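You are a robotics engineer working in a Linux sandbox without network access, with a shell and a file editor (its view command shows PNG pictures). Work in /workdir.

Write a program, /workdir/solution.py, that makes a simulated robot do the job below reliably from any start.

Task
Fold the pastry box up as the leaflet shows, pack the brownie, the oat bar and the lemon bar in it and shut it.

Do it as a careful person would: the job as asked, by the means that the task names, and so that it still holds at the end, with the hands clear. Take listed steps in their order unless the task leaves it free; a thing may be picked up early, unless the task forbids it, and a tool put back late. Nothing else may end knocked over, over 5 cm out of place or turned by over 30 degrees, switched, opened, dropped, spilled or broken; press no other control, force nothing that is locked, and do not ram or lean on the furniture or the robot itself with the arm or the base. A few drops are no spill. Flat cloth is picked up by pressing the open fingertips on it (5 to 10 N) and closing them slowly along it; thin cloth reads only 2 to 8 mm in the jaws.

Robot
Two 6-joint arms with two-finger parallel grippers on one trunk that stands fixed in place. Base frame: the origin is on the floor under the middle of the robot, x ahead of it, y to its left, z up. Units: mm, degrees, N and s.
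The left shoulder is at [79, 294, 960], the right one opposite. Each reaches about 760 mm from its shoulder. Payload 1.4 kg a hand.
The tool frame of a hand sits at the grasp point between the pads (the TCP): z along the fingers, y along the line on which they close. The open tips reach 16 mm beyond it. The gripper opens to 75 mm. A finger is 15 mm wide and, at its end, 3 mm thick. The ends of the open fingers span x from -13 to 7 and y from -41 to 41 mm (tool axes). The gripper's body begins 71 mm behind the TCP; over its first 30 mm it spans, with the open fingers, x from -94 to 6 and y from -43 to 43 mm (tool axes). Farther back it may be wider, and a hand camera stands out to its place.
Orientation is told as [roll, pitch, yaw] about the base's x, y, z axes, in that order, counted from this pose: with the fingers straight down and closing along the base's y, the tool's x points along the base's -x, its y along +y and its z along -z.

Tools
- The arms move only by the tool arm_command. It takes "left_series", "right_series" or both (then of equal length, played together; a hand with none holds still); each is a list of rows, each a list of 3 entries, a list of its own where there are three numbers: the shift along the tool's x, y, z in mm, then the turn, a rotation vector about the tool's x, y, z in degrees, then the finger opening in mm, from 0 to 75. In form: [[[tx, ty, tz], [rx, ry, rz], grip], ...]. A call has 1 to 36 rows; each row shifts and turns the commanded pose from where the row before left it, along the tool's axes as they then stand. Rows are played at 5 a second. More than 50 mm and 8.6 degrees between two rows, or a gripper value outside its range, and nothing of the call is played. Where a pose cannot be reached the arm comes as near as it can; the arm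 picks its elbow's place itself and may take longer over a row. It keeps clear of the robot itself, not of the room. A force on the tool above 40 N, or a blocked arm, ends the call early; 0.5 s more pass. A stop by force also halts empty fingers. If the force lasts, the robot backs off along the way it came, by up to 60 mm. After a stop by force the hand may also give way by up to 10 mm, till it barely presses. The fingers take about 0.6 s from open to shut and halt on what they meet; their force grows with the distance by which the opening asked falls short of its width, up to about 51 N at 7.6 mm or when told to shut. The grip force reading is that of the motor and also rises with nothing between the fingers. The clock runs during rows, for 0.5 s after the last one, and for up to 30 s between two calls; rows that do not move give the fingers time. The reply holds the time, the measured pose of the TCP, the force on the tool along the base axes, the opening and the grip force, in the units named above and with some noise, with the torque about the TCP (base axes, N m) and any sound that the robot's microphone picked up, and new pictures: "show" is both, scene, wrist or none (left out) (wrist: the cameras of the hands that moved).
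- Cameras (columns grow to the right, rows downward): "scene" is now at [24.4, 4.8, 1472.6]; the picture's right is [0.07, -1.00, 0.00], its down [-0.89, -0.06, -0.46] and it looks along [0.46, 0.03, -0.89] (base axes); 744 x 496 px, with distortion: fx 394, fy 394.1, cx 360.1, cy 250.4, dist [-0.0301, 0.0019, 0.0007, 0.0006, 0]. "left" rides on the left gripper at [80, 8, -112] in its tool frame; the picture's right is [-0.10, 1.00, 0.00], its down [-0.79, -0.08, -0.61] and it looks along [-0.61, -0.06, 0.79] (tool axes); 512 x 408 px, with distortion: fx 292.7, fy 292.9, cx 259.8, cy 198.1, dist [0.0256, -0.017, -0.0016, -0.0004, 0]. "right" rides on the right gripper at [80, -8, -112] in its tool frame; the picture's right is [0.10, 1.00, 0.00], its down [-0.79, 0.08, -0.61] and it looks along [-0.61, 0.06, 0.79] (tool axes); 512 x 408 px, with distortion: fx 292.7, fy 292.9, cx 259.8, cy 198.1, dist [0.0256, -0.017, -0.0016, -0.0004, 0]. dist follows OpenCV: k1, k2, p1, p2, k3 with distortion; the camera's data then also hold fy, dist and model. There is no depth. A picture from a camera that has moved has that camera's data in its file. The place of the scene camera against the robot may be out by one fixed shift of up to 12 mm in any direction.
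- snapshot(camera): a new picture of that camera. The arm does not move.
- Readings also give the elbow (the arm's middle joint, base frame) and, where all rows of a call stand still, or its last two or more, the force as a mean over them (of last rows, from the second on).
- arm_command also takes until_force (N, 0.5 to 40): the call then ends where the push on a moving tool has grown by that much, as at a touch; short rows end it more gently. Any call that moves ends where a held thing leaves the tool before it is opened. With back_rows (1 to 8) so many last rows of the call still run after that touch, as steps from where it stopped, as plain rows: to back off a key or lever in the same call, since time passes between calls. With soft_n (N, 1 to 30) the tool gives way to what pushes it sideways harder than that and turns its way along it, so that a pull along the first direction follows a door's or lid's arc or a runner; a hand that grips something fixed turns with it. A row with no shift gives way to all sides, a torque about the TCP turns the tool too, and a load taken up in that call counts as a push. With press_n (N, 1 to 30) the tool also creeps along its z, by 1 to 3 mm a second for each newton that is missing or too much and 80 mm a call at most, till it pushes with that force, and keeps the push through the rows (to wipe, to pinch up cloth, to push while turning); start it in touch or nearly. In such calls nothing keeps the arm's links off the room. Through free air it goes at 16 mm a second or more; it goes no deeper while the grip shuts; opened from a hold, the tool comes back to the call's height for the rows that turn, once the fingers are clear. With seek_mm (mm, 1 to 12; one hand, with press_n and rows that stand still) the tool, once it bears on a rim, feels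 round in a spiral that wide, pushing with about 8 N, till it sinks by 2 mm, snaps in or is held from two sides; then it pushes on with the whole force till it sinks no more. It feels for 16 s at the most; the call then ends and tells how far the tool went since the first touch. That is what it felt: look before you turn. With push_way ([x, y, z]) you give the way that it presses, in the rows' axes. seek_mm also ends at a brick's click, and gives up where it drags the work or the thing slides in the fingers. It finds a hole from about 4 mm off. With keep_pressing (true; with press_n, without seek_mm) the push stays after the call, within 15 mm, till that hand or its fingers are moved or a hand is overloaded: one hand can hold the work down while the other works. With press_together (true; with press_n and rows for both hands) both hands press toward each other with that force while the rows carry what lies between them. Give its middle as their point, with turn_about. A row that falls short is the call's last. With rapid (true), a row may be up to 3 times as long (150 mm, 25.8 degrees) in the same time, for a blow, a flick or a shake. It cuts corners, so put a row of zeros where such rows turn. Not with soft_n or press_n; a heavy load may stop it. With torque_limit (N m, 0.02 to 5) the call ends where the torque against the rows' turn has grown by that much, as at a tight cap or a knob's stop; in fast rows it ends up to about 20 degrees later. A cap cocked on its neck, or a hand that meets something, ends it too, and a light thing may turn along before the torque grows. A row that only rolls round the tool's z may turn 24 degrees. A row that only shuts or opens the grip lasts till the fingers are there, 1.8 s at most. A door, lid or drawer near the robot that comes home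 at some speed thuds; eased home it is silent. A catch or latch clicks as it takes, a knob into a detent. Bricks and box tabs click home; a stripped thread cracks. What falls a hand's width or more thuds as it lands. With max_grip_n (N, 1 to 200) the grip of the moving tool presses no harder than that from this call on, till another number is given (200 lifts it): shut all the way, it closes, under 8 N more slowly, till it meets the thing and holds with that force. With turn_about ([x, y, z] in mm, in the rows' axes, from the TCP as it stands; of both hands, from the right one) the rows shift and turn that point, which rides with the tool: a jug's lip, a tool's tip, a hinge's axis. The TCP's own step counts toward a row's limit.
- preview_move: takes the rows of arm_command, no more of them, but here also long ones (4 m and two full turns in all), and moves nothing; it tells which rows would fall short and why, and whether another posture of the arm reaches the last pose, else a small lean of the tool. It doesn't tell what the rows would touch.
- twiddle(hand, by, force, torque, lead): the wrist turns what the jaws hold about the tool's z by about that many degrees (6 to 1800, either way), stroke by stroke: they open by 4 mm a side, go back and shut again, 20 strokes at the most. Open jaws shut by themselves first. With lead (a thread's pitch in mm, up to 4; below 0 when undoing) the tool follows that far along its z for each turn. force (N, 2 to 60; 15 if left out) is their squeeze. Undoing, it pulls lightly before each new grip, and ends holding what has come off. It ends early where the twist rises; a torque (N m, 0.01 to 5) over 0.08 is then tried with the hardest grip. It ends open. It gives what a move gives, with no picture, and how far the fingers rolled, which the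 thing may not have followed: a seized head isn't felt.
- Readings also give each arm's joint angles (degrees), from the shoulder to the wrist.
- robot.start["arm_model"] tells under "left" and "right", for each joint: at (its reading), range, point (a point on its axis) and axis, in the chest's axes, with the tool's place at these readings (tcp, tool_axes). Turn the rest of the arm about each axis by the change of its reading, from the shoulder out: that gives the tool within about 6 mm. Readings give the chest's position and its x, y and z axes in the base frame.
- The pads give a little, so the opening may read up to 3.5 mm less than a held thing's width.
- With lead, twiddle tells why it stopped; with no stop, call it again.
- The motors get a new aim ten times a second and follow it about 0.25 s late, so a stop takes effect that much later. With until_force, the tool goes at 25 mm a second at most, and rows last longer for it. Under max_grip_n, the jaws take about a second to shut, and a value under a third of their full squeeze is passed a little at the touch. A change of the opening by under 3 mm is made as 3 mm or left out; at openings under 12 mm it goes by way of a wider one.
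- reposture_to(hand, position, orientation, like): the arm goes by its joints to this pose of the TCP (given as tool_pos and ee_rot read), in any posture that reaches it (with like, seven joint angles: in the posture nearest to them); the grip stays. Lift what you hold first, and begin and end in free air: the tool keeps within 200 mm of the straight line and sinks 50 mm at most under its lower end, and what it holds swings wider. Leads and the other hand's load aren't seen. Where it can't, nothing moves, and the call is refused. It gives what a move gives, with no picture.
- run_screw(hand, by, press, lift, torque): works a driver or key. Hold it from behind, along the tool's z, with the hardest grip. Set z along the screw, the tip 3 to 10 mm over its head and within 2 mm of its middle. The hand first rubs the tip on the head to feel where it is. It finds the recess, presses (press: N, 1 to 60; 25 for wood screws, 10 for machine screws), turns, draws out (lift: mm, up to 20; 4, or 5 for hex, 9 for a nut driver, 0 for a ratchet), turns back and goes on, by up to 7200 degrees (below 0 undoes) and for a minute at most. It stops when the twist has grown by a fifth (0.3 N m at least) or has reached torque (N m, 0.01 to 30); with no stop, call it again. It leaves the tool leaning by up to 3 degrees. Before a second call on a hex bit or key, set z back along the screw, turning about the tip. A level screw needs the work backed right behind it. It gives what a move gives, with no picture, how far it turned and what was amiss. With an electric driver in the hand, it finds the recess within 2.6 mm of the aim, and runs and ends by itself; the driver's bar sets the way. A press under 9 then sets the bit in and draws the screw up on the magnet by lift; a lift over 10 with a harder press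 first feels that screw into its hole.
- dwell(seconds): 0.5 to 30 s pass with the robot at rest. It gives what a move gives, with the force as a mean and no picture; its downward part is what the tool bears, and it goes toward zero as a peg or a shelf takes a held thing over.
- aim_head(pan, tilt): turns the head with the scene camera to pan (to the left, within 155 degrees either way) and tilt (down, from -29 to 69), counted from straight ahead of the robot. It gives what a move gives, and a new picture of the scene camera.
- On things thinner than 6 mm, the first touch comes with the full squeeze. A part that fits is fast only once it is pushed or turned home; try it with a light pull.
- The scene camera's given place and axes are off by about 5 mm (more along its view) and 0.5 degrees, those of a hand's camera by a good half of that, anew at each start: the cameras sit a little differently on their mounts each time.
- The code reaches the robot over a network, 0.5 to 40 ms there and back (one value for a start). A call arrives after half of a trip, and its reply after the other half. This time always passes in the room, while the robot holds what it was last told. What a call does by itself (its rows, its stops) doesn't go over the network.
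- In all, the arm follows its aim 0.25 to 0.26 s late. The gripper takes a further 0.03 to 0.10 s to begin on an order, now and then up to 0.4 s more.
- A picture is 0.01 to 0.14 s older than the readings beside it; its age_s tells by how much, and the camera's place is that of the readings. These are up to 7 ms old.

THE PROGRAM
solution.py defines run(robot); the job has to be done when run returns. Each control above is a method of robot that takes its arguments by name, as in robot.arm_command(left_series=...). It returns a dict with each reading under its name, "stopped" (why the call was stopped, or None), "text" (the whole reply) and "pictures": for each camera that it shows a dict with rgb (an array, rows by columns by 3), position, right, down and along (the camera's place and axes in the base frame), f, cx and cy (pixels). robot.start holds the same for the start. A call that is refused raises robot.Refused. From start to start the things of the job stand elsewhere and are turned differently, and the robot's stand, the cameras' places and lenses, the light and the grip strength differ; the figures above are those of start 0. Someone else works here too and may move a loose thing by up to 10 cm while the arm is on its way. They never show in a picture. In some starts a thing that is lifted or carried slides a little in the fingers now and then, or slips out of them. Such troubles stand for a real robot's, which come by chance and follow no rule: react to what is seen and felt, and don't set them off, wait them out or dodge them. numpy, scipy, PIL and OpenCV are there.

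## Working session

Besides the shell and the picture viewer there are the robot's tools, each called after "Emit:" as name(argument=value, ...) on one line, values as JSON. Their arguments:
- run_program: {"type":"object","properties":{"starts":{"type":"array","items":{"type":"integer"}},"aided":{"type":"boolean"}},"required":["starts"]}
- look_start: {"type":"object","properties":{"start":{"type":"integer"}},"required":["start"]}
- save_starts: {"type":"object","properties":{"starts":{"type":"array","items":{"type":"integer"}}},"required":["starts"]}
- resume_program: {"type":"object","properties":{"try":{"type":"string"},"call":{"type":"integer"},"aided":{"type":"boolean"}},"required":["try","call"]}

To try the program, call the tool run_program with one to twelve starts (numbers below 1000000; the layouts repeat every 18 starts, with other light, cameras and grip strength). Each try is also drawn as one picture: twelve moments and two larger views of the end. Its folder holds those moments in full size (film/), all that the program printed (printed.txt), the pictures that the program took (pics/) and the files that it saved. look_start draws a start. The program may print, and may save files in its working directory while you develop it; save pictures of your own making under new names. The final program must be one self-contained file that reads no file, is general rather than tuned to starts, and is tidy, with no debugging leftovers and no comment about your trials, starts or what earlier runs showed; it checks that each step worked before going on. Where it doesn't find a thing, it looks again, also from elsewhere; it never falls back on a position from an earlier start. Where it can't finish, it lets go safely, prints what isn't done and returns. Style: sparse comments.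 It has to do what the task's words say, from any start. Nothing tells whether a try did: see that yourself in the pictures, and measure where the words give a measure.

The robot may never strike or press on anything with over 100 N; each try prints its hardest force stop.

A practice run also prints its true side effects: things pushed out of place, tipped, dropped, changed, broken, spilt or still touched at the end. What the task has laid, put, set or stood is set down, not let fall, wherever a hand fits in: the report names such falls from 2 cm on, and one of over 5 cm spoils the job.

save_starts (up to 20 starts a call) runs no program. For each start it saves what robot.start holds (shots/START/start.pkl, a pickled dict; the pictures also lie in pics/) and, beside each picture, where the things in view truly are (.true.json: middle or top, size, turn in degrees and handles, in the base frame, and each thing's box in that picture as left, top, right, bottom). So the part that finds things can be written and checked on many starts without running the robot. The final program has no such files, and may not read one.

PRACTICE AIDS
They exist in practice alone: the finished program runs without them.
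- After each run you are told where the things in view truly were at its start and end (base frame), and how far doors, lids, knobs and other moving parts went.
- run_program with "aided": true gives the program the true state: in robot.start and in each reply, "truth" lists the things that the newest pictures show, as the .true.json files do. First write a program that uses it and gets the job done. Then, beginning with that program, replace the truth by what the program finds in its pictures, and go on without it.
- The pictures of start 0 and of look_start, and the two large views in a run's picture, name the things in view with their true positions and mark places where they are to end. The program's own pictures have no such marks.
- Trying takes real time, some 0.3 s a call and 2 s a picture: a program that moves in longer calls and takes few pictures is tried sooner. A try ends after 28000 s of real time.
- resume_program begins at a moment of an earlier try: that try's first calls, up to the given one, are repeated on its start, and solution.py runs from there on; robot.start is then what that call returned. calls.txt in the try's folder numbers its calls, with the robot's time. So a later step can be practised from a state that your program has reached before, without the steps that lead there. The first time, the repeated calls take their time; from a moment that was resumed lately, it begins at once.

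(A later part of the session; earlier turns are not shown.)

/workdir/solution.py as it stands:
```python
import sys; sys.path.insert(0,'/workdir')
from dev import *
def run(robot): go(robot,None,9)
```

```bash
cd /workdir; for r in runs/111_start*; do echo "$r: $(grep -E 'TROUBLE|GAVE|DONE|CRASH' $r/full.txt | sed 's/TROUBLE //' | cut -c1-62 | tr '\n' ';')"; done; for r in runs/111_start*; do echo $r $(grep -h -E "gripped|seen held|carry " $r/full.txt | awk '/carry/{printf "| %s ", $3} /gripped/{printf "%s/%s ", $3,$4} /seen/{printf "s%s%s ", $4,substr($5,1,1)}'); done
```

```text
runs/111_start306: [899] stopped in row 9 (right hand): the held thing left the t;ALL DONE;
runs/111_start307: [332] stopped in row 4 (left hand): the force on the tool pass;ALL DONE;
runs/111_start308: [619] the oat bar has been moved;[637] stopped in row 19 (left hand): the held thing left the t;[875] missed the far wing;[885] found no place to fold the far wing;[886] found no place to fold the far wing;[910] found no place to fold the far wing;[911] found no place to fold the far wing;[912] found no place to fold the far wing;[913] found no place to fold the far wing;GAVE UP enough;
runs/111_start310: ALL DONE;
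runs/111_start312: ALL DONE;
runs/111_start313: [683] stopped in row 8 (right hand): the held thing left the t;ALL DONE;
runs/111_start315: [63] the lemon bar is not in the hand;[486] stopped in row 5 (right hand): the force on the tool pas;[857] the lemon bar has been moved;[866] cannot find the lemon bar;GAVE UP it takes too many attempts;
runs/111_start316: ALL DONE;
runs/111_start319: [911] the lemon bar is not in the hand;ALL DONE;
runs/111_start321: [488] stopped in row 1 (right hand): the force on the tool pas;[502] stopped in row 1 (right hand): the force on the tool pas;[516] stopped in row 2 (right hand): the force on the tool pas;[523] found no place to fold the inner;[524] found no place to fold the inner;[525] found no place to fold the inner;[526] found no place to fold the inner;[527] found no place to fold the inner;[528] found no place to fold the inner;GAVE UP enough;
runs/111_start322: [853] the right hand cannot reach that far;[870] the right hand cannot reach that far;[888] missed the near wing;[906] missed the near wing;[957] missed the near wing;[975] missed the near wing;[1028] the near wing slipped out;[1050] the near wing slipped out;[1101] missed the near wing;GAVE UP enough;
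runs/111_start330: ALL DONE;
runs/111_start306 | lemon 38.8/5.4 | lemon 40.1/3.2 | oat 44.9/5.7 | oat 45.1/2.3 45.0/4.8 | lemon 40.3/3.6 s0.8T | lemon 38.5/3.4 | brownie 48.7/2.5
runs/111_start307 | lemon 38.1/1.9 | oat | oat 45.1/6.2 | oat 44.9/6.3 | brownie 47.5/4.3 | lemon 39.4/1.3 s0.6F
runs/111_start308 | lemon 40.0/4.0 | brownie | brownie 49.6/3.7 | lemon | lemon 40.0/4.4 | oat 44.9/6.3 | brownie 49.4/3.6 | brownie 49.6/3.5 s0.0F s0.0F
runs/111_start310 | oat 45.4/8.1 | lemon 62.9/3.4 | oat 45.1/6.3 | lemon 39.2/4.2 | brownie 48.6/4.7 | lemon 40.0/3.2 | brownie 48.3/5.0 | oat 45.1/2.6
runs/111_start312 | lemon 39.7/5.2 | oat 45.0/6.8 | brownie 48.0/3.4 | lemon 40.9/3.7 | oat 45.0/6.1 | brownie 48.0/3.6 | brownie 46.8/4.9 | lemon 40.3/3.5 | oat 45.0/5.3
runs/111_start313 | lemon 40.3/2.6 | oat 44.9/5.9 | oat 44.9/6.0 | brownie 49.0/3.0 | lemon 40.1/3.3
runs/111_start315 | lemon 63.2/0.1 s0.9F s0.0F s0.0F s0.0F | lemon 64.2/1.7 | oat 45.0/4.4 | lemon 39.5/4.2 | brownie 49.7/3.4 | lemon 40.0/2.9 | oat 45.0/5.4 | lemon | lemon | brownie 47.6/5.6
runs/111_start316 | brownie 49.5/3.5 | oat | oat 44.8/5.3 | brownie 48.8/4.0 | lemon 40.3/3.6 | lemon 40.3/3.8 | oat 45.2/5.1
runs/111_start319 | lemon | lemon 39.3/0.0 s0.5F s0.7F s0.8F | brownie | oat 45.2/6.5 | brownie | brownie 48.5/4.9 | lemon | lemon 39.6/3.9 | lemon 40.3/4.0 | brownie 48.5/4.9 | brownie 49.5/4.0 | oat 44.9/6.4 | lemon | lemon 39.9/0.4 s0.8F s0.0F s0.0F s0.0F | lemon 39.3/1.0 s0.7F
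runs/111_start321 | oat 44.8/5.9
runs/111_start322 | lemon 38.4/4.5 | brownie 48.7/3.5 | oat 44.8/6.4 | brownie 48.2/3.9 | lemon 40.0/3.6
runs/111_start330 | lemon 38.8/6.4 | oat 44.8/6.1 | brownie 48.5/4.0 | lemon 40.3/4.0 | oat 44.8/6.0 | brownie 49.2/3.0 | brownie 49.2/3.3 | oat 44.8/6.0 | lemon 40.3/3.7
```

```bash
cd /workdir; ls; cat build.py; wc -l src/*
```

```text
__pycache__
bak
build.py
ck
core.py
cs.py
cv.py
dev.py
devsol.py
dry
dry.sh
e1.py
e2.py
ed.py
fake.py
held.pkl
layouts.pkl
lg.py
log.pkl
mklay.py
mont.py
off.py
old
ov.py
pic.py
pics
pq.sh
pr.sh
probe_out.pkl
pz.sh
rakes.pkl
runs
sh.sh
shots
sl.py
solution.py
src
start0
t1.py
t2.py
t3.py
t4.py
t5.py
t6.py
t7.py
t8.py
t9.py
tabs
tips.py
tr.py
v
why.py
import glob,sys
src='\n\n'.join(open(f).read() for f in sorted(glob.glob('/workdir/src/*.py')))
open('/workdir/core.py','w').write(src)
if len(sys.argv)>1: open('/workdir/solution.py','w').write(src)
   179 src/a_math.py
   120 src/b_arm.py
   205 src/c_box.py
    86 src/d_view.py
   313 src/e_find.py
   396 src/f_rig.py
   347 src/g_survey.py
   314 src/h_cakes.py
   365 src/i_plan.py
   301 src/j_tray.py
   265 src/k_lid.py
    94 src/l_run.py
  2985 total
```

```bash
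cd /workdir; cat src/l_run.py; cat dev.py; cat devsol.py; cat pz.sh
```

```text
# ---------------------------------------------------------------- the job

class Job(Planner):
    placed = False

    def advance(self):
        """Does the next thing; tells whether there was any."""
        steps = remaining(self.angles)
        if not steps:
            return False
        if self.missing():
            self.seek_cakes()
        if any(self.park(name) for name in self.nearest_first() if self.far_off(name)):
            return True
        least, self.placed = 1 if self.placed else 4, False
        step = next((s for s in (remaining(self.angles, shift)[0] for shift in range(4)) if self.can(s, least)), None)
        if step is None:
            self.place_for(steps)
            self.placed = True
        elif not isinstance(step, Close) or not self.cakes:
            self.perform(step)
        elif not any(self.pack(name) for name in self.nearest_first()):
            self.place_for(steps, list(self.cakes))
        return True

    def unload(self):
        """Puts a cake that is still in the hand back, or else down where it is."""
        side, name, grip = self.load
        self.wait(1)
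        if self.holds_cake():
            with contextlib.suppress(Failed):
                return self.set_down(self.cakes[name])
        if self.holds_cake():
            height = origin(self.pose(side) @ inv(grip))[2] - TABLE
            with contextlib.suppress(Failed):
                self.go(side, up(-np.linspace(0, height, 20)) @ self.pose(side), until_force=8)
        self.load, self.cakes[name] = None, self.pose(side) @ inv(grip)
        self.lose(name)

    def let_go(self):
        """Sets down what the hands hold and draws them out, the working hand before its helper."""
        if self.load:
            self.unload()
        for side, way in reversed(list(self.busy.items())):
            with contextlib.suppress(Failed):
                if way is None:
                    self.go(side, self.pose(side))
                else:
                    i = np.argmin(sum(apart(way, self.pose(side))))
                    self.go(side, join(line(self.hands[side].aim, way[i], 6, 3), way[i // 2:i + 1][::-1]))
            with contextlib.suppress(Failed):
                self.set_grip(side, max(self.opening(side) + 16, 36) if self.opening(side) > 0.8 else 0, 4, max_grip_n=200)
                self.withdraw(side, 55)
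        self.busy = {}
        self.angles = {**self.angles, 'tilt': 0}

    def recover(self):
        self.let_go()
        step, fixed = self.doing, WALLS if locked(self.angles) else ()
        if step:
            self.observe({name: 12 for name in step.touch if name not in fixed and (name == step.name or name not in EARS)}, guesses=step.guesses)
            step.review(self.angles)
        else:
            self.observe()
        self.doing = None

    def work(self):
        self.survey()
        troubles, upset = 0, False
        for _ in range(90):
            try:
                if upset:
                    self.recover()
                upset = False
                if not self.advance():
                    return
                self.setbacks = 0
            except Failed as trouble:
                self.note('TROUBLE', trouble)
                troubles, self.setbacks, upset = troubles + 1, self.setbacks + 1, True
                if troubles > 12:
                    raise
        raise Failed('it takes too many attempts')


def run(robot):
    job = Job(robot)
    try:
        job.work()
    except (Failed, robot.Refused) as trouble:
        with contextlib.suppress(robot.Refused):
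            job.let_go()
        undone = [step.name for step in remaining(job.angles)] + [name for name in CAKES if name not in job.packed]
        print(f'Gave up, as {trouble}. Not folded or packed:', ', '.join(undone))
# development wrapper: call counter, truth, checkpoints
import sys,pickle,os,time
sys.path.insert(0,'/workdir')
import core
from core import *
np.set_printoptions(precision=1,suppress=True,linewidth=200)
class Counted:
    def __init__(s,robot,n=0): s.r=robot; s.n=n; s.start=robot.start; s.Refused=robot.Refused; s.truth={}; s.fresh=[]; s.job=None; s.log=open('log.pkl','wb'); s.take(robot.start)
    def take(s,r):
        for t in r.get('truth') or []:
            if t['name']!='lid': s.truth[t['name'].replace('pastry box ','')]=t
        if r.get('truth'): s.fresh=[t['name'].replace('pastry box ','') for t in r['truth'] if t['name']!='lid']
    def __getattr__(s,k):
        f=getattr(s.r,k)
        def g(**a):
            s.n+=1
            try: r=f(**a)
            except s.Refused as e: print('  [%d] REFUSED'%s.n,k,e); s.n-=1; raise
            s.take(r)
            J=s.job; pickle.dump((s.n,k,a,{x:v for x,v in r.items() if x not in ('pictures','text','truth')},J and {x:h.command for x,h in J.hands.items()}),s.log); s.log.flush()
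            for k2 in r:
                if not k2.startswith(('left','right','chest','head pan','time','text','pictures','truth','stop','taken')) or (k2=='stopped' and r[k2]): print('  [%d]'%s.n,k2,str(r[k2]).replace('the commanded pose is now the measured one','').replace('stopped in ','')[:110])
            for l in r['text'].split('\n'):
                if l.split(':')[0] not in r and 'joints allow' not in l and l.strip(): print('  [%d] TEXT'%s.n,l[:200])
            return r
        return g
def fmt(w):
    if isinstance(w,np.ndarray) and w.shape==(4,4): return '(%.1f %.1f %.0f y%.1f)'%(*origin(w)-(0,0,740),yaw_of(w))
    if isinstance(w,dict): return '{'+' '.join(f'{k}={fmt(v)}' for k,v in w.items())+'}'
    return '%.1f'%w if isinstance(w,(float,np.floating)) else str(w)
SHORT={'front':'front wall','top':'wall top','inner':'inner wall','back':'back wall','lid':'lid','flap':'lid flap'}
for a,b in (('near','left'),('far','right')): SHORT.update({a+' side':b+' side',a+' front ear':b+' front ear',a+' back ear':b+' back ear',a+' wing':b+' lid wing'})
def tangles(r,fresh=False): return {k:r.truth[v]['now'] for k,v in SHORT.items() if v in r.truth and 'now' in r.truth[v] and (not fresh or v in r.fresh)}
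def tbox(r):
    t=r.truth.get('pastry box'); return None if t is None else on_table(*t['centre'][:2],t['yaw'])
def pack_view(v):
    d={k:x for k,x in v.__dict__.items() if k not in ('rgb','colour','red','warm','tint')}; d['png']=cv2.imencode('.png',v.rgb)[1]; return d
def unpack_view(d):
    v=View(dict(rgb=cv2.imdecode(d['png'],1),right=X,down=Y,along=Z,position=(0,0,0),f=1,cx=0,cy=0)); v.__dict__.update(d); return v
def note(s,*w):
    r=s.robot
    if w[0]=='observe':
        _,box,ang,agree,expected,views=w; tb=tbox(r); ta=tangles(r)
        pickle.dump(dict(views=[pack_view(v) for v in views],before=s.box,angles=dict(s.angles),box=box,found=ang,tbox=tb,tangles=ta,fresh=tangles(r,True)),open('obs_%04d.pkl'%r.n,'wb'))
        w=('observe',box,'%d/%d'%(agree,expected),*['%s %.0f>%.0f (%.0f)'%(k,s.angles.get(k,0),v,ta.get(k,np.nan)) for k,v in ang.items()])
        if tb is not None: w+=('err',np.r_[origin(box)[:2]-origin(tb)[:2],wrap(yaw_of(box)-yaw_of(tb))])
    if w[0]=='close':
        pickle.dump(dict(view=pack_view(w[-1]),name=w[1],near=s.cakes[w[1]],found=w[2],truth=r.truth.get(w[1])),open('close_%04d.pkl'%r.n,'wb')); w=w[:-1]
    if w[0]=='aim':
        pickle.dump(dict(view=pack_view(w[-1]),box=s.box,angles=dict(s.angles)),open('aim_%04d.pkl'%r.n,'wb'))
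        if norm(w[1])<2.5: return
        w=('aim',w[1][:2],w[2],w[3][0][:2],w[3][1])
    if w[0]=='still': pickle.dump(dict(view=pack_view(w[-1]),name=w[1],near=s.cakes[w[1]]),open('still_%04d.pkl'%r.n,'wb')); w=w[:-1]
    if w[0] in ('close','cake') and w[1] in r.truth: t=r.truth[w[1]]; w+=('true',np.array(t['centre'][:2]),t['yaw'])
    if w[0]=='sure' and w[1]<1.5 and w[3]>0.8*w[4]: return
    if w[0]=='calibrated': w=w[:-1]
    print('[%d]'%r.n,*map(fmt,w),flush=True)
core.Surveyor.note=note
def save(name,J):
    r,rd=J.robot,J.reading; J.robot=None; J.reading={k:v for k,v in rd.items() if k!='pictures'}
    pickle.dump((r.n,J.__dict__,r.truth),open(name+'.pkl','wb')); J.robot,J.reading=r,rd; print('CHECKPOINT',name,'call',r.n)
def load(path,robot,cls=None):
    n,d,truth=pickle.load(open(f'/workdir/runs/{path}.pkl','rb')); cls=cls or getattr(core,'Job',Surveyor); J=cls.__new__(cls); J.__dict__.update(d); J.robot=Counted(robot,n); J.robot.truth={**truth,**J.robot.truth}; J.robot.job=J; return J
def quiet(J): J.robot.aim_head(pan=150,tilt=-25)
def begin(robot,cls=None):
    J=(cls or getattr(core,'Job',Planner))(Counted(robot)); J.robot.job=J; return J
def calls(path):
    f=open('/workdir/runs/'+path+'/log.pkl','rb'); out=[]
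    while True:
        try: out.append(pickle.load(f))
        except EOFError: return out
_settle=Rig.settle
def settle(s,side):
    c=s.hands[side].command; d,a=apart(c,read_pose(s.reading,side))
    if d>6 or a>2:
        q=joints_for(side,c); S=arm_spheres(side,q,s.opening(side)); g=CHEST.distance(S[:-3])-RADII[:-3]
        print('  [%d] HELD'%s.robot.n,side,'%.1f %.1f'%(d,a),'q',q,'dq',np.delete(s.reading[side+'_joint angles'],2)-q,'tip',apply(c,TIP),'chest',g.argmin(),g.min().round(),'F',s.reading[side+'_ft_force'])
    _settle(s,side)
Rig.settle=settle
_adv=core.Job.advance
def advance(s):
    if hasattr(s.robot,'truth'):
        r,rd=s.robot,s.reading; s.robot=None; s.reading={k:v for k,v in rd.items() if k!='pictures'}; d=dict(s.__dict__); d['last_view']=pack_view(s.last_view)
        d['hands']={k:copy.copy(h) for k,h in s.hands.items()}
        for h in d['hands'].values(): h.tips=[]
        pickle.dump((r.n,d,r.truth),open('ck%04d.pkl'%r.n,'wb')); s.robot,s.reading=r,rd
        ta=tangles(r); bad={k:'%.0f/%.0f'%(s.angles.get(k,0),v) for k,v in ta.items() if abs(s.angles.get(k,0)-v)>9}
        if bad: print('  off:',bad)
    return _adv(s)
core.Job.advance=advance
def resume(path,robot):
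    J=load(path,robot)
    if isinstance(J.last_view,dict): J.last_view=unpack_view(J.last_view)
    return J
def go(robot,path=None,stop=4):
    J=resume(path,robot) if path else begin(robot)
    if path: J.survey=lambda:None
    count=[0]
    def note2(*w):
        note(J,*w)
        if w[0]=='TROUBLE':
            count[0]+=1
            if count[0]>=stop: raise SystemError('enough')
    core.Surveyor.note=lambda s,*w:note2(*w)
    if path:
        del J.survey; core.Surveyor.survey=lambda s:None
    try: J.work(); print('ALL DONE')
    except (Failed,SystemError) as e: print('GAVE UP',e)
    except Exception:
        import traceback; print('CRASH',traceback.format_exc()[-900:])
    print('final',{k:round(v) for k,v in tangles(J.robot).items()}); quiet(J)

def spy(J,*names):
    J.robot.snapshot(camera='scene'); t=tangles(J.robot,True); return ' '.join('%s=%.1f'%(k,t.get(k,np.nan)) for k in names)
def trace(J,side,*names):
    """prints the truth after every move"""
    play=Rig.play
    def p(s,*a,**k):
        try: play(s,*a,**k)
        finally:
            T=inv(s.box)@s.pose(side); print('   [%d]'%s.robot.n,spy(s,*names),'tip',apply(T,TIP),'o %.1f g %.1f'%(s.opening(side),s.squeeze(side)),np.round(s.reading[side+'_ft_force']))
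    Rig.play=p
def one(robot,path):
    J=resume(path,robot); return J
def to_file(): sys.stdout=open('full.txt','w',buffering=1)
_go=go
def go(*a): to_file(); _go(*a)
def until(test):
    """makes the job end when test(job) holds at the start of an advance"""
    adv=core.Job.advance
    def a(s):
        if test(s): raise SystemError('stop here')
        return adv(s)
    core.Job.advance=a
import sys; sys.path.insert(0,'/workdir')
from dev import *
def run(robot): go(robot,None,9)
#!/bin/bash
# pz.sh run from to
awk -v a=${2:-0} -v b=${3:-9999} '{ if (match($0,/\[[0-9]+\]/)) n=substr($0,RSTART+1,RLENGTH-2)+0; if (n>=a && n<=b) print }' runs/$1/full.txt | grep -v "calibrated\|sure by\|follow [01]\|clamped [12]\|turned [12]\|held thing left\|HELD\|lowered\|wall 9" | sed -E 's/; the commanded.*//; s/\(the readings.*//; s/ 0 y/ y/g; s/near /n/g; s/far /f/g; s/ err .*//; s/ +/ /g; s/observe/obs/; s/([0-9]{2,})\.[0-9]/\1/g' | cut -c1-${4:-150}
```

```bash
cd /workdir; cat src/h_cakes.py; ls runs/111_start307 | grep -v "^obs\|^aim\|^ck" | head -30
```

```text
# ---------------------------------------------------------------- moving the cakes

# Pitch, the toe's height (the camera under the hand has to clear the table), its depth past the cake's end, and cost.
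STANCES = np.array([(33, 5, 18, 16), (44, 5, 18, 17.5), (50, 5, 14, 18), (55, 9, 11, 19), (57, 12.5, 11, 22), (59, 16, 11, 25),
                    (57, 12.5, 6, 36), (59, 16, 6, 39)])


def grasps(name, rough):
    """Poses of a hand that holds a cake, in the cake's frame, and their costs.

    Pitch adds to the reach; rough grasps add more by taking the cake at its near end, askew or lengthwise.
    """
    def by_its_end(yaws, across, along, skews):
        stances = STANCES[STANCES[:, 1] < height - 7]
        yaw, stance, skew = combinations(yaws, range(len(stances)), skews).T
        pitch, low, depth, cost = stances[stance.astype(int)].T
        s, c = sind(abs(skew)), cosd(skew)
        x = depth + (across * s - along * c) / 2
        y = np.sign(skew) * (across / c + 2 * x * s / c - along * s - across * c) / 4
        return turn(Z, yaw - skew) @ tip_at(vec(x, y, low), 0, pitch, point=TOE), cost + abs(skew) / 3

    length, width, height = CAKES[name]
    yaws = range(0, 360, 90 if length == width else 180)
    yaw, pitch = combinations(yaws, (0, 12, 24, 33, 41)).T
    found = [(turn(Z, yaw) @ tip_at(vec(0.35 * pitch - 11, 0, 4.5), 0, pitch, point=TOE), pitch / 8)]
    if rough:
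        found.append(by_its_end(yaws, width, length, np.linspace(-1, 1, 5) * (18 if length == width else 28)))
    if rough and width < length < 72:
        poses, cost = by_its_end((90, 270), length, width, [0])
        found.append((poses, cost + 14))
    return [np.concatenate(column) for column in zip(*found)]


def squared(grip):
    """A grasp once the jaws have turned the cake square between them."""
    T = turn(Z, -wrap(yaw_of(grip), 90)) @ grip
    return T @ move(0, -(origin(T) * T[..., :3, 1]).sum(-1), 0)


def span(name, grip):
    return abs(squared(grip)[..., :3, 1]) @ CAKES[name]


def way_in(name, grip, rows=(4, 3, 3, 3)):
    """A path to a grasp: from above, or along the table where the cake hardly fits between the jaws."""
    above, low, behind = through([(35, 35, 24), (13, 4, 24), (4, 0, 18), (1, 0, 7), (0, 0, 0)], rows)
    along = low[:, None] * Z + behind[:, None] * unit(grip[..., None, :3, 0] * (1, 1, 0))
    return frame(np.where(span(name, grip)[..., None, None] > 65, along, above[:, None] * Z)) @ grip[..., None, :, :]


def cake_points(name, T):
    return apply(T, combinations((-0.5, -0.17, 0.17, 0.5), (-0.5, 0, 0.5), (0.3, 1)) * CAKES[name])


def slots(name):
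    """Places for a cake in the tray, clear of the lid's wings and flap, and their costs: corners are best."""
    x, y, yaw = combinations(np.linspace(-1, 1, 13), np.linspace(-1, 1, 13), (0, 90, 180, 270)).T
    play = (76, 74) - np.where(yaw[:, None] % 180 == 0, CAKES[name][:2], CAKES[name][1::-1]) / 2
    return move(x * play[:, 0], 6 + y * play[:, 1], CARD) @ turn(Z, yaw), ((1 - abs(vec(x, y))) * play).sum(1) / 3


def sweeps(side, name, cake):
    """Strokes with the flat of the shut fingers, where the cake goes once it lies flush with them, and their costs."""
    options = combinations((1, -1), range(-10, 46, 11), (15, 25, 35), (0, 15, 30, 45), (35, 50, 65, 90, 120))
    way, swivel, beyond, bend, length = options.T[..., None]
    yaw = heading(side, origin(cake)) + way * (swivel + bend * np.linspace(0, 1, 16))
    along, ahead = vec(cosd(yaw), sind(yaw), 0), vec(-way * sind(yaw), way * cosd(yaw), 0)
    turned = yaw - yaw[:, :1] + wrap(yaw[:, :1] - yaw_of(cake), 90)
    R = turn(Z, yaw_of(cake) + turned)
    corners = cake_points(name, cake) - origin(cake)
    first = corners[(ahead[:, 0] @ corners.T).argmin(1), None]
    start = origin(cake) + beyond[..., None] * along[:, :1] + ((first * ahead[:, :1]).sum(-1, keepdims=True) - 9) * ahead[:, :1]
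    steps = (cosd(22) * ahead - sind(22) * along) * length[..., None] / 15
    tips = start + np.cumsum(steps, 1) - steps[:, :1]
    centres = tips - (beyond[..., None] - 4) * along + abs(ahead[:, :1] @ R[:, 0, :3, :3]) @ CAKES[name][:, None] / 2 * ahead
    # Only the fingers' last 30 mm are low enough to push, and a cake turns by about a degree for each millimetre.
    doubt = (abs(beyond - (first * along[:, :1]).sum(-1) - 16) - 14).clip(0) + (abs(turned[:, -1:]) - 1.1 * (length - 9)).clip(0)
    return frame(tips + 6 * Z) @ attitude(yaw, 65) @ turn(Z, 90 * way) @ frame(-TOE), frame(centres) @ R, (length / 8 + doubt)[:, 0]


def footprint(P):
    """Points taken down onto the table and thinned out."""
    return np.unique((P.reshape(-1, 3) * (1, 1, 0) / 10).round(), axis=0) * 10 + TABLE * Z


class Carrier(Surveyor):
    """Moves cakes out of the way and into the box."""

    def cake_room(self, name, T):
        """How far a cake at T keeps from the standing card and the other cakes."""
        card = surface(self.angles, 16)
        points = [apply(self.box, card[card[:, 2] > 8]), [(0, 0, 0)]]
        points += [cake_points(other, pose) for other, pose in self.all_cakes().items() if other != name]
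        return cake_block(name, T).distance(np.vstack(points)).min(-1)

    def grasp_margins(self, side, name, T, grips, spare=75):
        """For each place of a cake and each grasp, how much room the hand has with its jaws so much wider than the cake."""
        poses = T[:, None, None] @ way_in(name, grips, 1)[:, (0, 1, 4), :]
        if T[0, 2, 3] > TABLE + 1:
            poses = up(vec(30, 12, 0)) @ poses
        opening = np.minimum(span(name, grips) + spare, 75)[:, None]
        return np.minimum(self.margin(side, poses, opening, self.box, self.angles, [name]).min(-1), 15)

    def best_move(self, name, targets, cost):
        """The hand and the grasp for taking a cake to one of the targets, and that target."""
        parking = len(targets) and targets[0, 2, 3] < TABLE + 1
        grips, effort = grasps(name, rough=parking)
        effort = effort + self.whim(len(effort))
        room = np.minimum(1.5 * self.cake_room(name, targets) - 6, 15)
        best = np.argsort(cost - 1.5 * room + 1000 * (room <= 0))[:min(1200, (room > 0).sum())]
        targets, cost, room = targets[best], cost[best], room[best]
        moves = []
        for side in SIDE:
            pick = self.grasp_margins(side, name, self.cakes[name][None], grips)[0]
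            for i in np.argsort(effort - pick + 1000 * (pick <= 0))[:min(8, (pick > 0).sum(), len(targets))]:
                margin = np.minimum(self.grasp_margins(side, name, targets, squared(grips[i:i + 1]), 12)[:, 0], room)
                score = np.where(margin > 5 * parking, 1.5 * margin + pick[i] - cost - effort[i], -np.inf)
                moves.append((score.max(), side, grips[i], targets[score.argmax()]))
        best = max(moves, key=lambda found: found[0], default=[-np.inf])
        return best[1:] if np.isfinite(best[0]) else None

    def free_places(self, name, reserved):
        """Other places on the table for a cake, and their distances from the box and from the reserved points."""
        u, v, yaw = combinations(range(-456, 500, 24), range(55, 420, 24), range(0, 180, 30)).T
        T, now = self.table @ move(u, v, 0) @ turn(Z, yaw), self.cakes[name]
        other = (norm(origin(T) - origin(now)) > 25) | (abs(wrap(yaw_of(T) - yaw_of(now), 90)) > 20)
        T = T[other & (norm(origin(T) - (150, 0, TABLE)) < 620) & (self.room_gap(origin(T)[:, None] + 20 * Z, 0) > 50)]
        taken = footprint(np.vstack([reserved, apply(self.box, surface(self.angles))]))
        gap = np.concatenate([cake_block(name, part).distance(taken).min(-1) for part in np.array_split(T, 10)])
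        T, gap = T[gap > 26], gap[gap > 26]
        return join(T, T @ turn(Z, 180)), np.tile(gap, 2)

    def park(self, name, reserved=np.zeros((0, 3)), onward=None):
        """Sets a cake down clear of the reserved points, where it is easy to take up and on to one of the onward places.

        A cake that can't be taken has its way cleared or is raked instead. Tells whether any of this could be done.
        """
        T, gap = self.free_places(name, reserved)
        grips, effort = (a[1::2] for a in grasps(name, False))
        handy = []
        for side in SIDE:
            margins = self.grasp_margins(side, name, T[:len(T) // 2], grips)
            if onward is not None:
                margins = np.minimum(margins, self.grasp_margins(side, name, onward, grips, 12).max(0, initial=-60))
            handy.append((margins - effort).max(1))
        cost = norm(origin(T) - origin(self.cakes[name])) / 25 - np.minimum(gap, 110 if len(reserved) else 50) / 4
        cost += (100 - self.inland(origin(T))).clip(0) / 5 + 15 * CHEST.hides(origin(self.eye), origin(T), 20)
        cost -= np.tile(np.max(handy, 0).clip(-60), 2) * (0.5 if onward is None else 2)
        if self.carry(name, T, cost):
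            return True
        centre, order = origin(self.cakes[name]), self.nearest_first()
        for fan in (0, 45):
            bearing, swivel, distance = combinations([heading(side, centre) for side in SIDE], np.linspace(-fan, fan, 11), range(60, 250, 20)).T
            lanes = centre - vec(distance * cosd(bearing + swivel), distance * sind(bearing + swivel), 0)
            for other in order[:order.index(name)]:
                if cake_block(other, self.cakes[other]).distance(lanes).min() < 18:
                    return self.park(other, np.vstack([reserved, lanes]))
            if self.rake(name):
                return True
        return False

    def far_off(self, name):
        grips = self.cakes[name] @ grasps(name, False)[0]
        return max(self.margin(side, grips, 75, touch=[name]).max() for side in SIDE) < -15

    def nearest_first(self):
        return sorted(self.cakes, key=lambda name: norm(origin(self.cakes[name])[:2]))

    def pack(self, name):
        """Packs a cake or brings it nearer to that; tells whether it could."""
        places, cost = slots(name)
        places = self.box @ places
        if not self.carry(name, places, cost):
            return self.park(name, onward=places[self.cake_room(name, places) > 4])
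        self.packed[name] = inv(self.box) @ self.cakes.pop(name)
        self.observe()
        return True

    def come_to(self, side, name, T, opening):
        """Takes a hand to T and finds the cake anew with its camera."""
        self.stand_aside(OTHER[side], avoid=self.hands[side].spheres(T, opening))
        self.fly(side, T, opening)
        view, before = self.look(side), self.cakes[name]
        self.greys[side] = table_shade(view, origin(before))
        cake, shown, seen = self.trace(view, name, self.greys[side], before, (8, 8, 30))
        self.note('close', name, cake, origin(cake) - origin(before), shown, seen, view)
        if seen > 0.25:
            self.cakes[name] = cake
            if shown < 0.4 * seen:
                self.lose(name)
                raise Moved(f'the {name} has been moved')

    def strokes(self, name, cake):
        """The strokes that can be made at a cake there, best first: score, hand, path and where the cake goes."""
        grips, effort = grasps(name, True)
        card, found = apply(self.box, surface(self.angles, 16)), []

        def room(cakes):
            gaps = self.cake_room(name, cakes), cake_block(name, cakes).distance(card).min(-1)
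            return np.min([*gaps, self.room_gap(origin(cakes)[..., None, :] + 20 * Z, 40), self.inland(origin(cakes)) - 45], 0)

        for side in SIDE:
            paths, cakes, cost = sweeps(side, name, cake)
            poses = join(up(30) @ paths[:, :1], paths[:, ::3], up(35) @ back_off(paths[:, -1:], 22))
            margin = self.margin(side, poses, 0, self.box, self.angles, [name]).min(1).clip(None, 10)
            for i in np.flatnonzero((margin > 1) & (cost < 30)):
                if room(cakes[i, 5::5]).min() > min(10, room(cake) - 4):
                    then = max((self.grasp_margins(hand, name, cakes[i, -1:], grips) - effort / 2).max() for hand in SIDE)
                    found.append((margin[i] + then - cost[i], side, paths[i], cakes[i, -1]))
        return sorted(found, key=lambda stroke: -stroke[0])

    def rake(self, name):
        """Sweeps a cake that no hand can take to a better place; tells whether there was a way to."""
        strokes = self.strokes(name, self.cakes[name])[:10]
        if not strokes:
            return False
        scores = [stroke[0] for stroke in strokes]
        if scores[0] < -5:  # it takes a second stroke
            scores = [max([then[0] for then in self.strokes(name, cake)] + [score - 20]) for score, _, _, cake in strokes]
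        score, side, path, cake = strokes[np.argmax(scores - self.whim(len(scores)))]
        self.note('rake', name, side, self.cakes[name], cake, score)
        before = origin(self.cakes[name])
        self.come_to(side, name, up(30) @ path[0], 0)
        shift = origin(self.cakes[name]) - before
        if norm(shift) < 14:
            path, self.busy[side] = frame(shift) @ path, None
            self.go(side, join(up(vec(20, 12, 6, 2)) @ path[0], path, path[-1]))
            self.cakes[name] = cake
            self.go(side, up(vec(0, 2, 10, 20, 35)) @ path[-1] @ move(vec(-4, -8, -10, -10, -10), 0, vec(0, -2, -8, -14, -22)))
            del self.busy[side]
            self.lose(name)
            self.seek_cakes()
        return True

    def carry(self, name, targets, cost):
        """Takes a cake to the best of the targets; tells whether it could reach one."""
        for _ in range(4):
            found = self.best_move(name, targets, cost)
            if found is None:
                return False
            side, grip, target = found
            planned = self.cakes[name] @ grip
            self.note('carry', name, side, self.cakes[name], target, apply(grip, TOE), np.degrees(np.arccos(-grip[2, 2])))
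            self.stand_aside(OTHER[side], avoid=self.hands[side].spheres(line(planned, up(60) @ target @ grip, 60, 30), 75))
            self.come_to(side, name, self.cakes[name] @ way_in(name, grip)[0], 75)
            T = self.cakes[name] @ grip
            if max(apart(T, planned)) < 12 and self.grasp_margins(side, name, self.cakes[name][None], grip[None]).min() > -3:
                break
        else:
            raise Failed(f'cannot get hold of the {name}')
        self.busy[side] = None
        self.go(side, self.cakes[name] @ way_in(name, grip))
        # The hard bar stops the jaws; a soft cake hardly does, and would be dented if they shut any farther.
        for more in range(3 if name == HARD_CAKE else 1):
            opening = span(name, grip) - 0.12 * CAKES[name][1] - 3.2 * more
            self.go(side, T, [opening] * 12, max_grip_n=3 + more if name == HARD_CAKE else 5)
            self.note('gripped', self.opening(side), self.squeeze(side))
            if self.squeeze(side) > 2.4:
                break
        self.load = side, name, squared(grip)
        self.go(side, up(vec(3, 8, 14, 18)) @ T, carrying=True)
        self.check_hold()
        self.set_down(target, wary=True)
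        return True

    def look_below(self, target):
        """With a cake in the hand: raises if something near its target has been moved."""
        side, held, _ = self.load
        scene = self.make_sure(side)
        near = {name: T for name, T in self.cakes.items() if name != held and norm(origin(T) - origin(target)) < 170}
        view = self.look(side) if near else None
        for name, T in near.items():
            if self.gone(scene, name, self.greys['scene'], T) or view.sees(origin(T)[None])[0] and self.gone(view, name, table_shade(view, origin(T)), T):
                self.lose(name)
                raise Moved(f'the {name} has been moved')

    def set_down(self, target, wary=False):
        side, name, grip = self.load
        lift = 70 if target[2, 3] > TABLE + 1 else 30
        self.fly(side, up(lift) @ target @ grip)
        self.check_hold()
        if wary:
            self.look_below(target)
        self.go(side, up(np.r_[np.arange(lift, 8, -8), 5, 2, 0, -1, -1]) @ target @ grip, carrying=True)
        self.note('lowered', self.opening(side))
        self.check_hold()
        self.set_grip(side, self.opening(side) + 14, 4)
        self.cakes[name], self.load = target, None
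        self.go(side, up(np.linspace(4, max(lift, 35), 6)) @ target @ grip)
        del self.busy[side]

    def holds_cake(self):
        """By the jaws or, as a soft cake may not tell on them, by the colour between the fingertips."""
        side, name, _ = self.load
        if self.squeeze(side) > 1.1 or self.opening(side) > self.hands[side].grip + 3:
            return True
        if name == HARD_CAKE:
            return False
        view, P = self.look(side), apply(self.pose(side), TOE + lattice((-6, -3, 0), range(-10, 11, 5)))
        like = likeness(shade_at(view, P) - self.greys[side], CAKE_TONES[name], *FLANK_TONES[name])
        hidden = (self.card_on_ray(view, P - 6 * Z) < -15).any()
        self.note('seen held', like.mean(), hidden)
        return like.mean() > 0.25 or hidden

    def check_hold(self):
        if not self.holds_cake():
            raise Slipped(f'the {self.load[1]} is not in the hand')

    def load_margin(self, T):
        """How much room the carried cake has with the hand at T."""
        _, name, grip = self.load
        cake = T @ inv(grip)
        P = cake_points(name, cake)
        return 2 * np.min([self.cake_room(name, cake), self.room_gap(P, 0), CHEST.distance(P).min(-1), P[..., 2].min(-1) - TABLE - 11], 0)
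calls.txt
close_0178.pkl
close_0193.pkl
close_0200.pkl
close_0202.pkl
close_0209.pkl
close_0216.pkl
close_0223.pkl
close_0225.pkl
close_0255.pkl
close_0257.pkl
close_0741.pkl
close_0755.pkl
close_0771.pkl
film
film.png
full.txt
log.pkl
pics
printed.txt
solution.py
```

```bash
cd /workdir; grep -n -i "lemon\|stopped\|TROUBLE" runs/111_start307/full.txt | cut -c1-170; echo; grep -n -i "lemon\|stopped\|TROUBLE" runs/111_start319/full.txt | cut -c1-170
```

```text
3:[6] cake lemon bar (445.8 -99.8 0 y33.9) 0.9 1.0 true [ 442. -108.] 35.0
6:[8] cake lemon bar (452.1 -104.1 0 y35.4) 0.9 1.0 true [ 442. -108.] 35.0
13:[54] cake lemon bar (457.8 -106.2 0 y35.2) 0.9 1.0 true [ 442. -108.] 35.0
21:  [108] stopped row 20 (left hand): the held thing left the tool; 
23:  [112] stopped row 19 (left hand): the held thing left the tool; 
35:[173] carry lemon bar left (457.8 -106.2 0 y35.2) (263.2 577.0 0 y30.2) [-15.4  -1.7   5. ] 50.0
37:[178] close lemon bar (456.1 -106.2 0 y34.4) [-1.7 -0.   0. ] 0.9 1.0 true [ 442. -108.] 35.0
38:  [180] stopped row 6 (left hand): the held thing left the tool; 
39:  [182] stopped row 1 (left hand): the held thing left the tool; 
81:  [331] stopped row 4 (left hand): the force on the tool passed its limit at 40 N (the readings are from after the stop); 
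82:[332] TROUBLE stopped in row 4 (left hand): the force on the tool passed its limit at 40 N (the readings are from after the stop); the commanded pose is now the measur
85:  [344] stopped row 21 (left hand): the held thing left the tool; 
87:  [348] stopped row 19 (left hand): the held thing left the tool; 
141:  [583] stopped row 22 (right hand): the held thing left the tool; 
188:  [757] stopped row 6 (right hand): the held thing left the tool; 
192:[768] carry lemon bar left (263.2 577.0 0 y30.2) (410.0 -68.8 3 y11.1) [-2.6  0.   4.5] 24.0
193:[771] close lemon bar (269.5 581.0 0 y29.8) [6.3 4.  0. ] 0.8 1.0 true [253. 577.] 30.0

3:[6] cake lemon bar (601.2 -119.1 0 y-60.0) 0.6 0.9 true [ 611. -128.] 114.0
6:[8] cake lemon bar (610.3 -122.6 0 y-66.7) 0.9 1.0 true [ 611. -128.] 114.0
13:[55] cake lemon bar (604.9 -130.0 0 y114.0) 0.9 1.0 true [ 611. -128.] 114.0
14:[55] carry lemon bar right (604.9 -130.0 0 y114.0) (572.5 -128.2 0 y134.8) [ 4.9 -4.2  5. ] 33.0
15:[57] close lemon bar (616.6 -135.8 0 y109.8) [11.7 -5.8  0. ] 0.8 1.0 true [ 611. -128.] 114.0
16:[57] carry lemon bar right (616.6 -135.8 0 y109.8) (572.5 -128.2 0 y134.8) [ 4.9 -4.2  5. ] 44.0
17:[59] close lemon bar (615.7 -136.6 0 y112.8) [-0.8 -0.8  0. ] 0.8 1.0 true [ 611. -128.] 114.0
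49:  [187] stopped row 18 (left hand): the held thing left the tool; 
51:  [191] stopped row 19 (left hand): the held thing left the tool; 
59:[226] gone lemon bar (588.8 -121.7 0 y128.7) 0.5 1.0
60:[226] cake lemon bar (606.5 -129.4 0 y-66.6) 0.9 1.0 true [ 614. -128.] 114.0
61:[226] carry lemon bar right (606.5 -129.4 0 y-66.6) (572.5 -128.2 0 y-45.2) [-4.9  4.2  5. ] 33.0
62:[228] close lemon bar (621.3 -135.8 0 y-68.4) [14.9 -6.3  0. ] 0.8 1.0 true [ 614. -128.] 114.0
63:[228] carry lemon bar right (621.3 -135.8 0 y-68.4) (572.5 -128.2 0 y-45.2) [-4.9  4.2  5. ] 44.0
64:[230] close lemon bar (618.2 -135.6 0 y-66.5) [-3.1  0.2  0. ] 0.8 1.0 true [ 614. -128.] 114.0
65:  [232] stopped row 6 (right hand): the held thing left the tool; 
76:  [293] stopped row 19 (left hand): the held thing left the tool; 
78:  [297] stopped row 19 (left hand): the held thing left the tool; 
104:[421] carry lemon bar right (572.5 -128.2 0 y-45.2) (623.3 -145.4 0 y14.8) [-2.6  0.   4.5] 24.0
105:[423] close lemon bar (579.8 -125.2 0 y-47.5) [7.3 3.  0. ] 0.9 1.0 true [ 577. -117.] 134.0
110:  [438] stopped row 7 (left hand): the held thing left the tool; 
230:[899] carry lemon bar right (623.3 -145.4 0 y14.8) (550.4 75.0 3 y30.4) [0.5 0.  4.5] 33.0
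231:[901] close lemon bar (611.6 -141.1 0 y15.1) [-11.7   4.3   0. ] 0.9 1.0 true [ 616. -140.] -165.0
232:[901] carry lemon bar right (611.6 -141.1 0 y15.1) (550.4 75.0 3 y30.4) [0.5 0.  4.5] 33.0
233:[903] close lemon bar (608.7 -140.1 0 y14.9) [-3.  1.  0.] 0.9 1.0 true [ 616. -140.] -165.0
234:  [905] stopped row 4 (right hand): the held thing left the tool; 
238:[911] TROUBLE the lemon bar is not in the hand
242:[920] cake lemon bar (609.9 -139.8 0 y14.3) 0.3 0.6 true [ 614. -137.] -165.0
243:[920] carry lemon bar right (609.9 -139.8 0 y14.3) (550.2 74.8 3 y30.3) [0.5 0.  4.5] 33.0
244:[922] close lemon bar (608.8 -140.2 0 y13.8) [-1.2 -0.4  0. ] 0.8 1.0 true [ 614. -137.] -165.0
```

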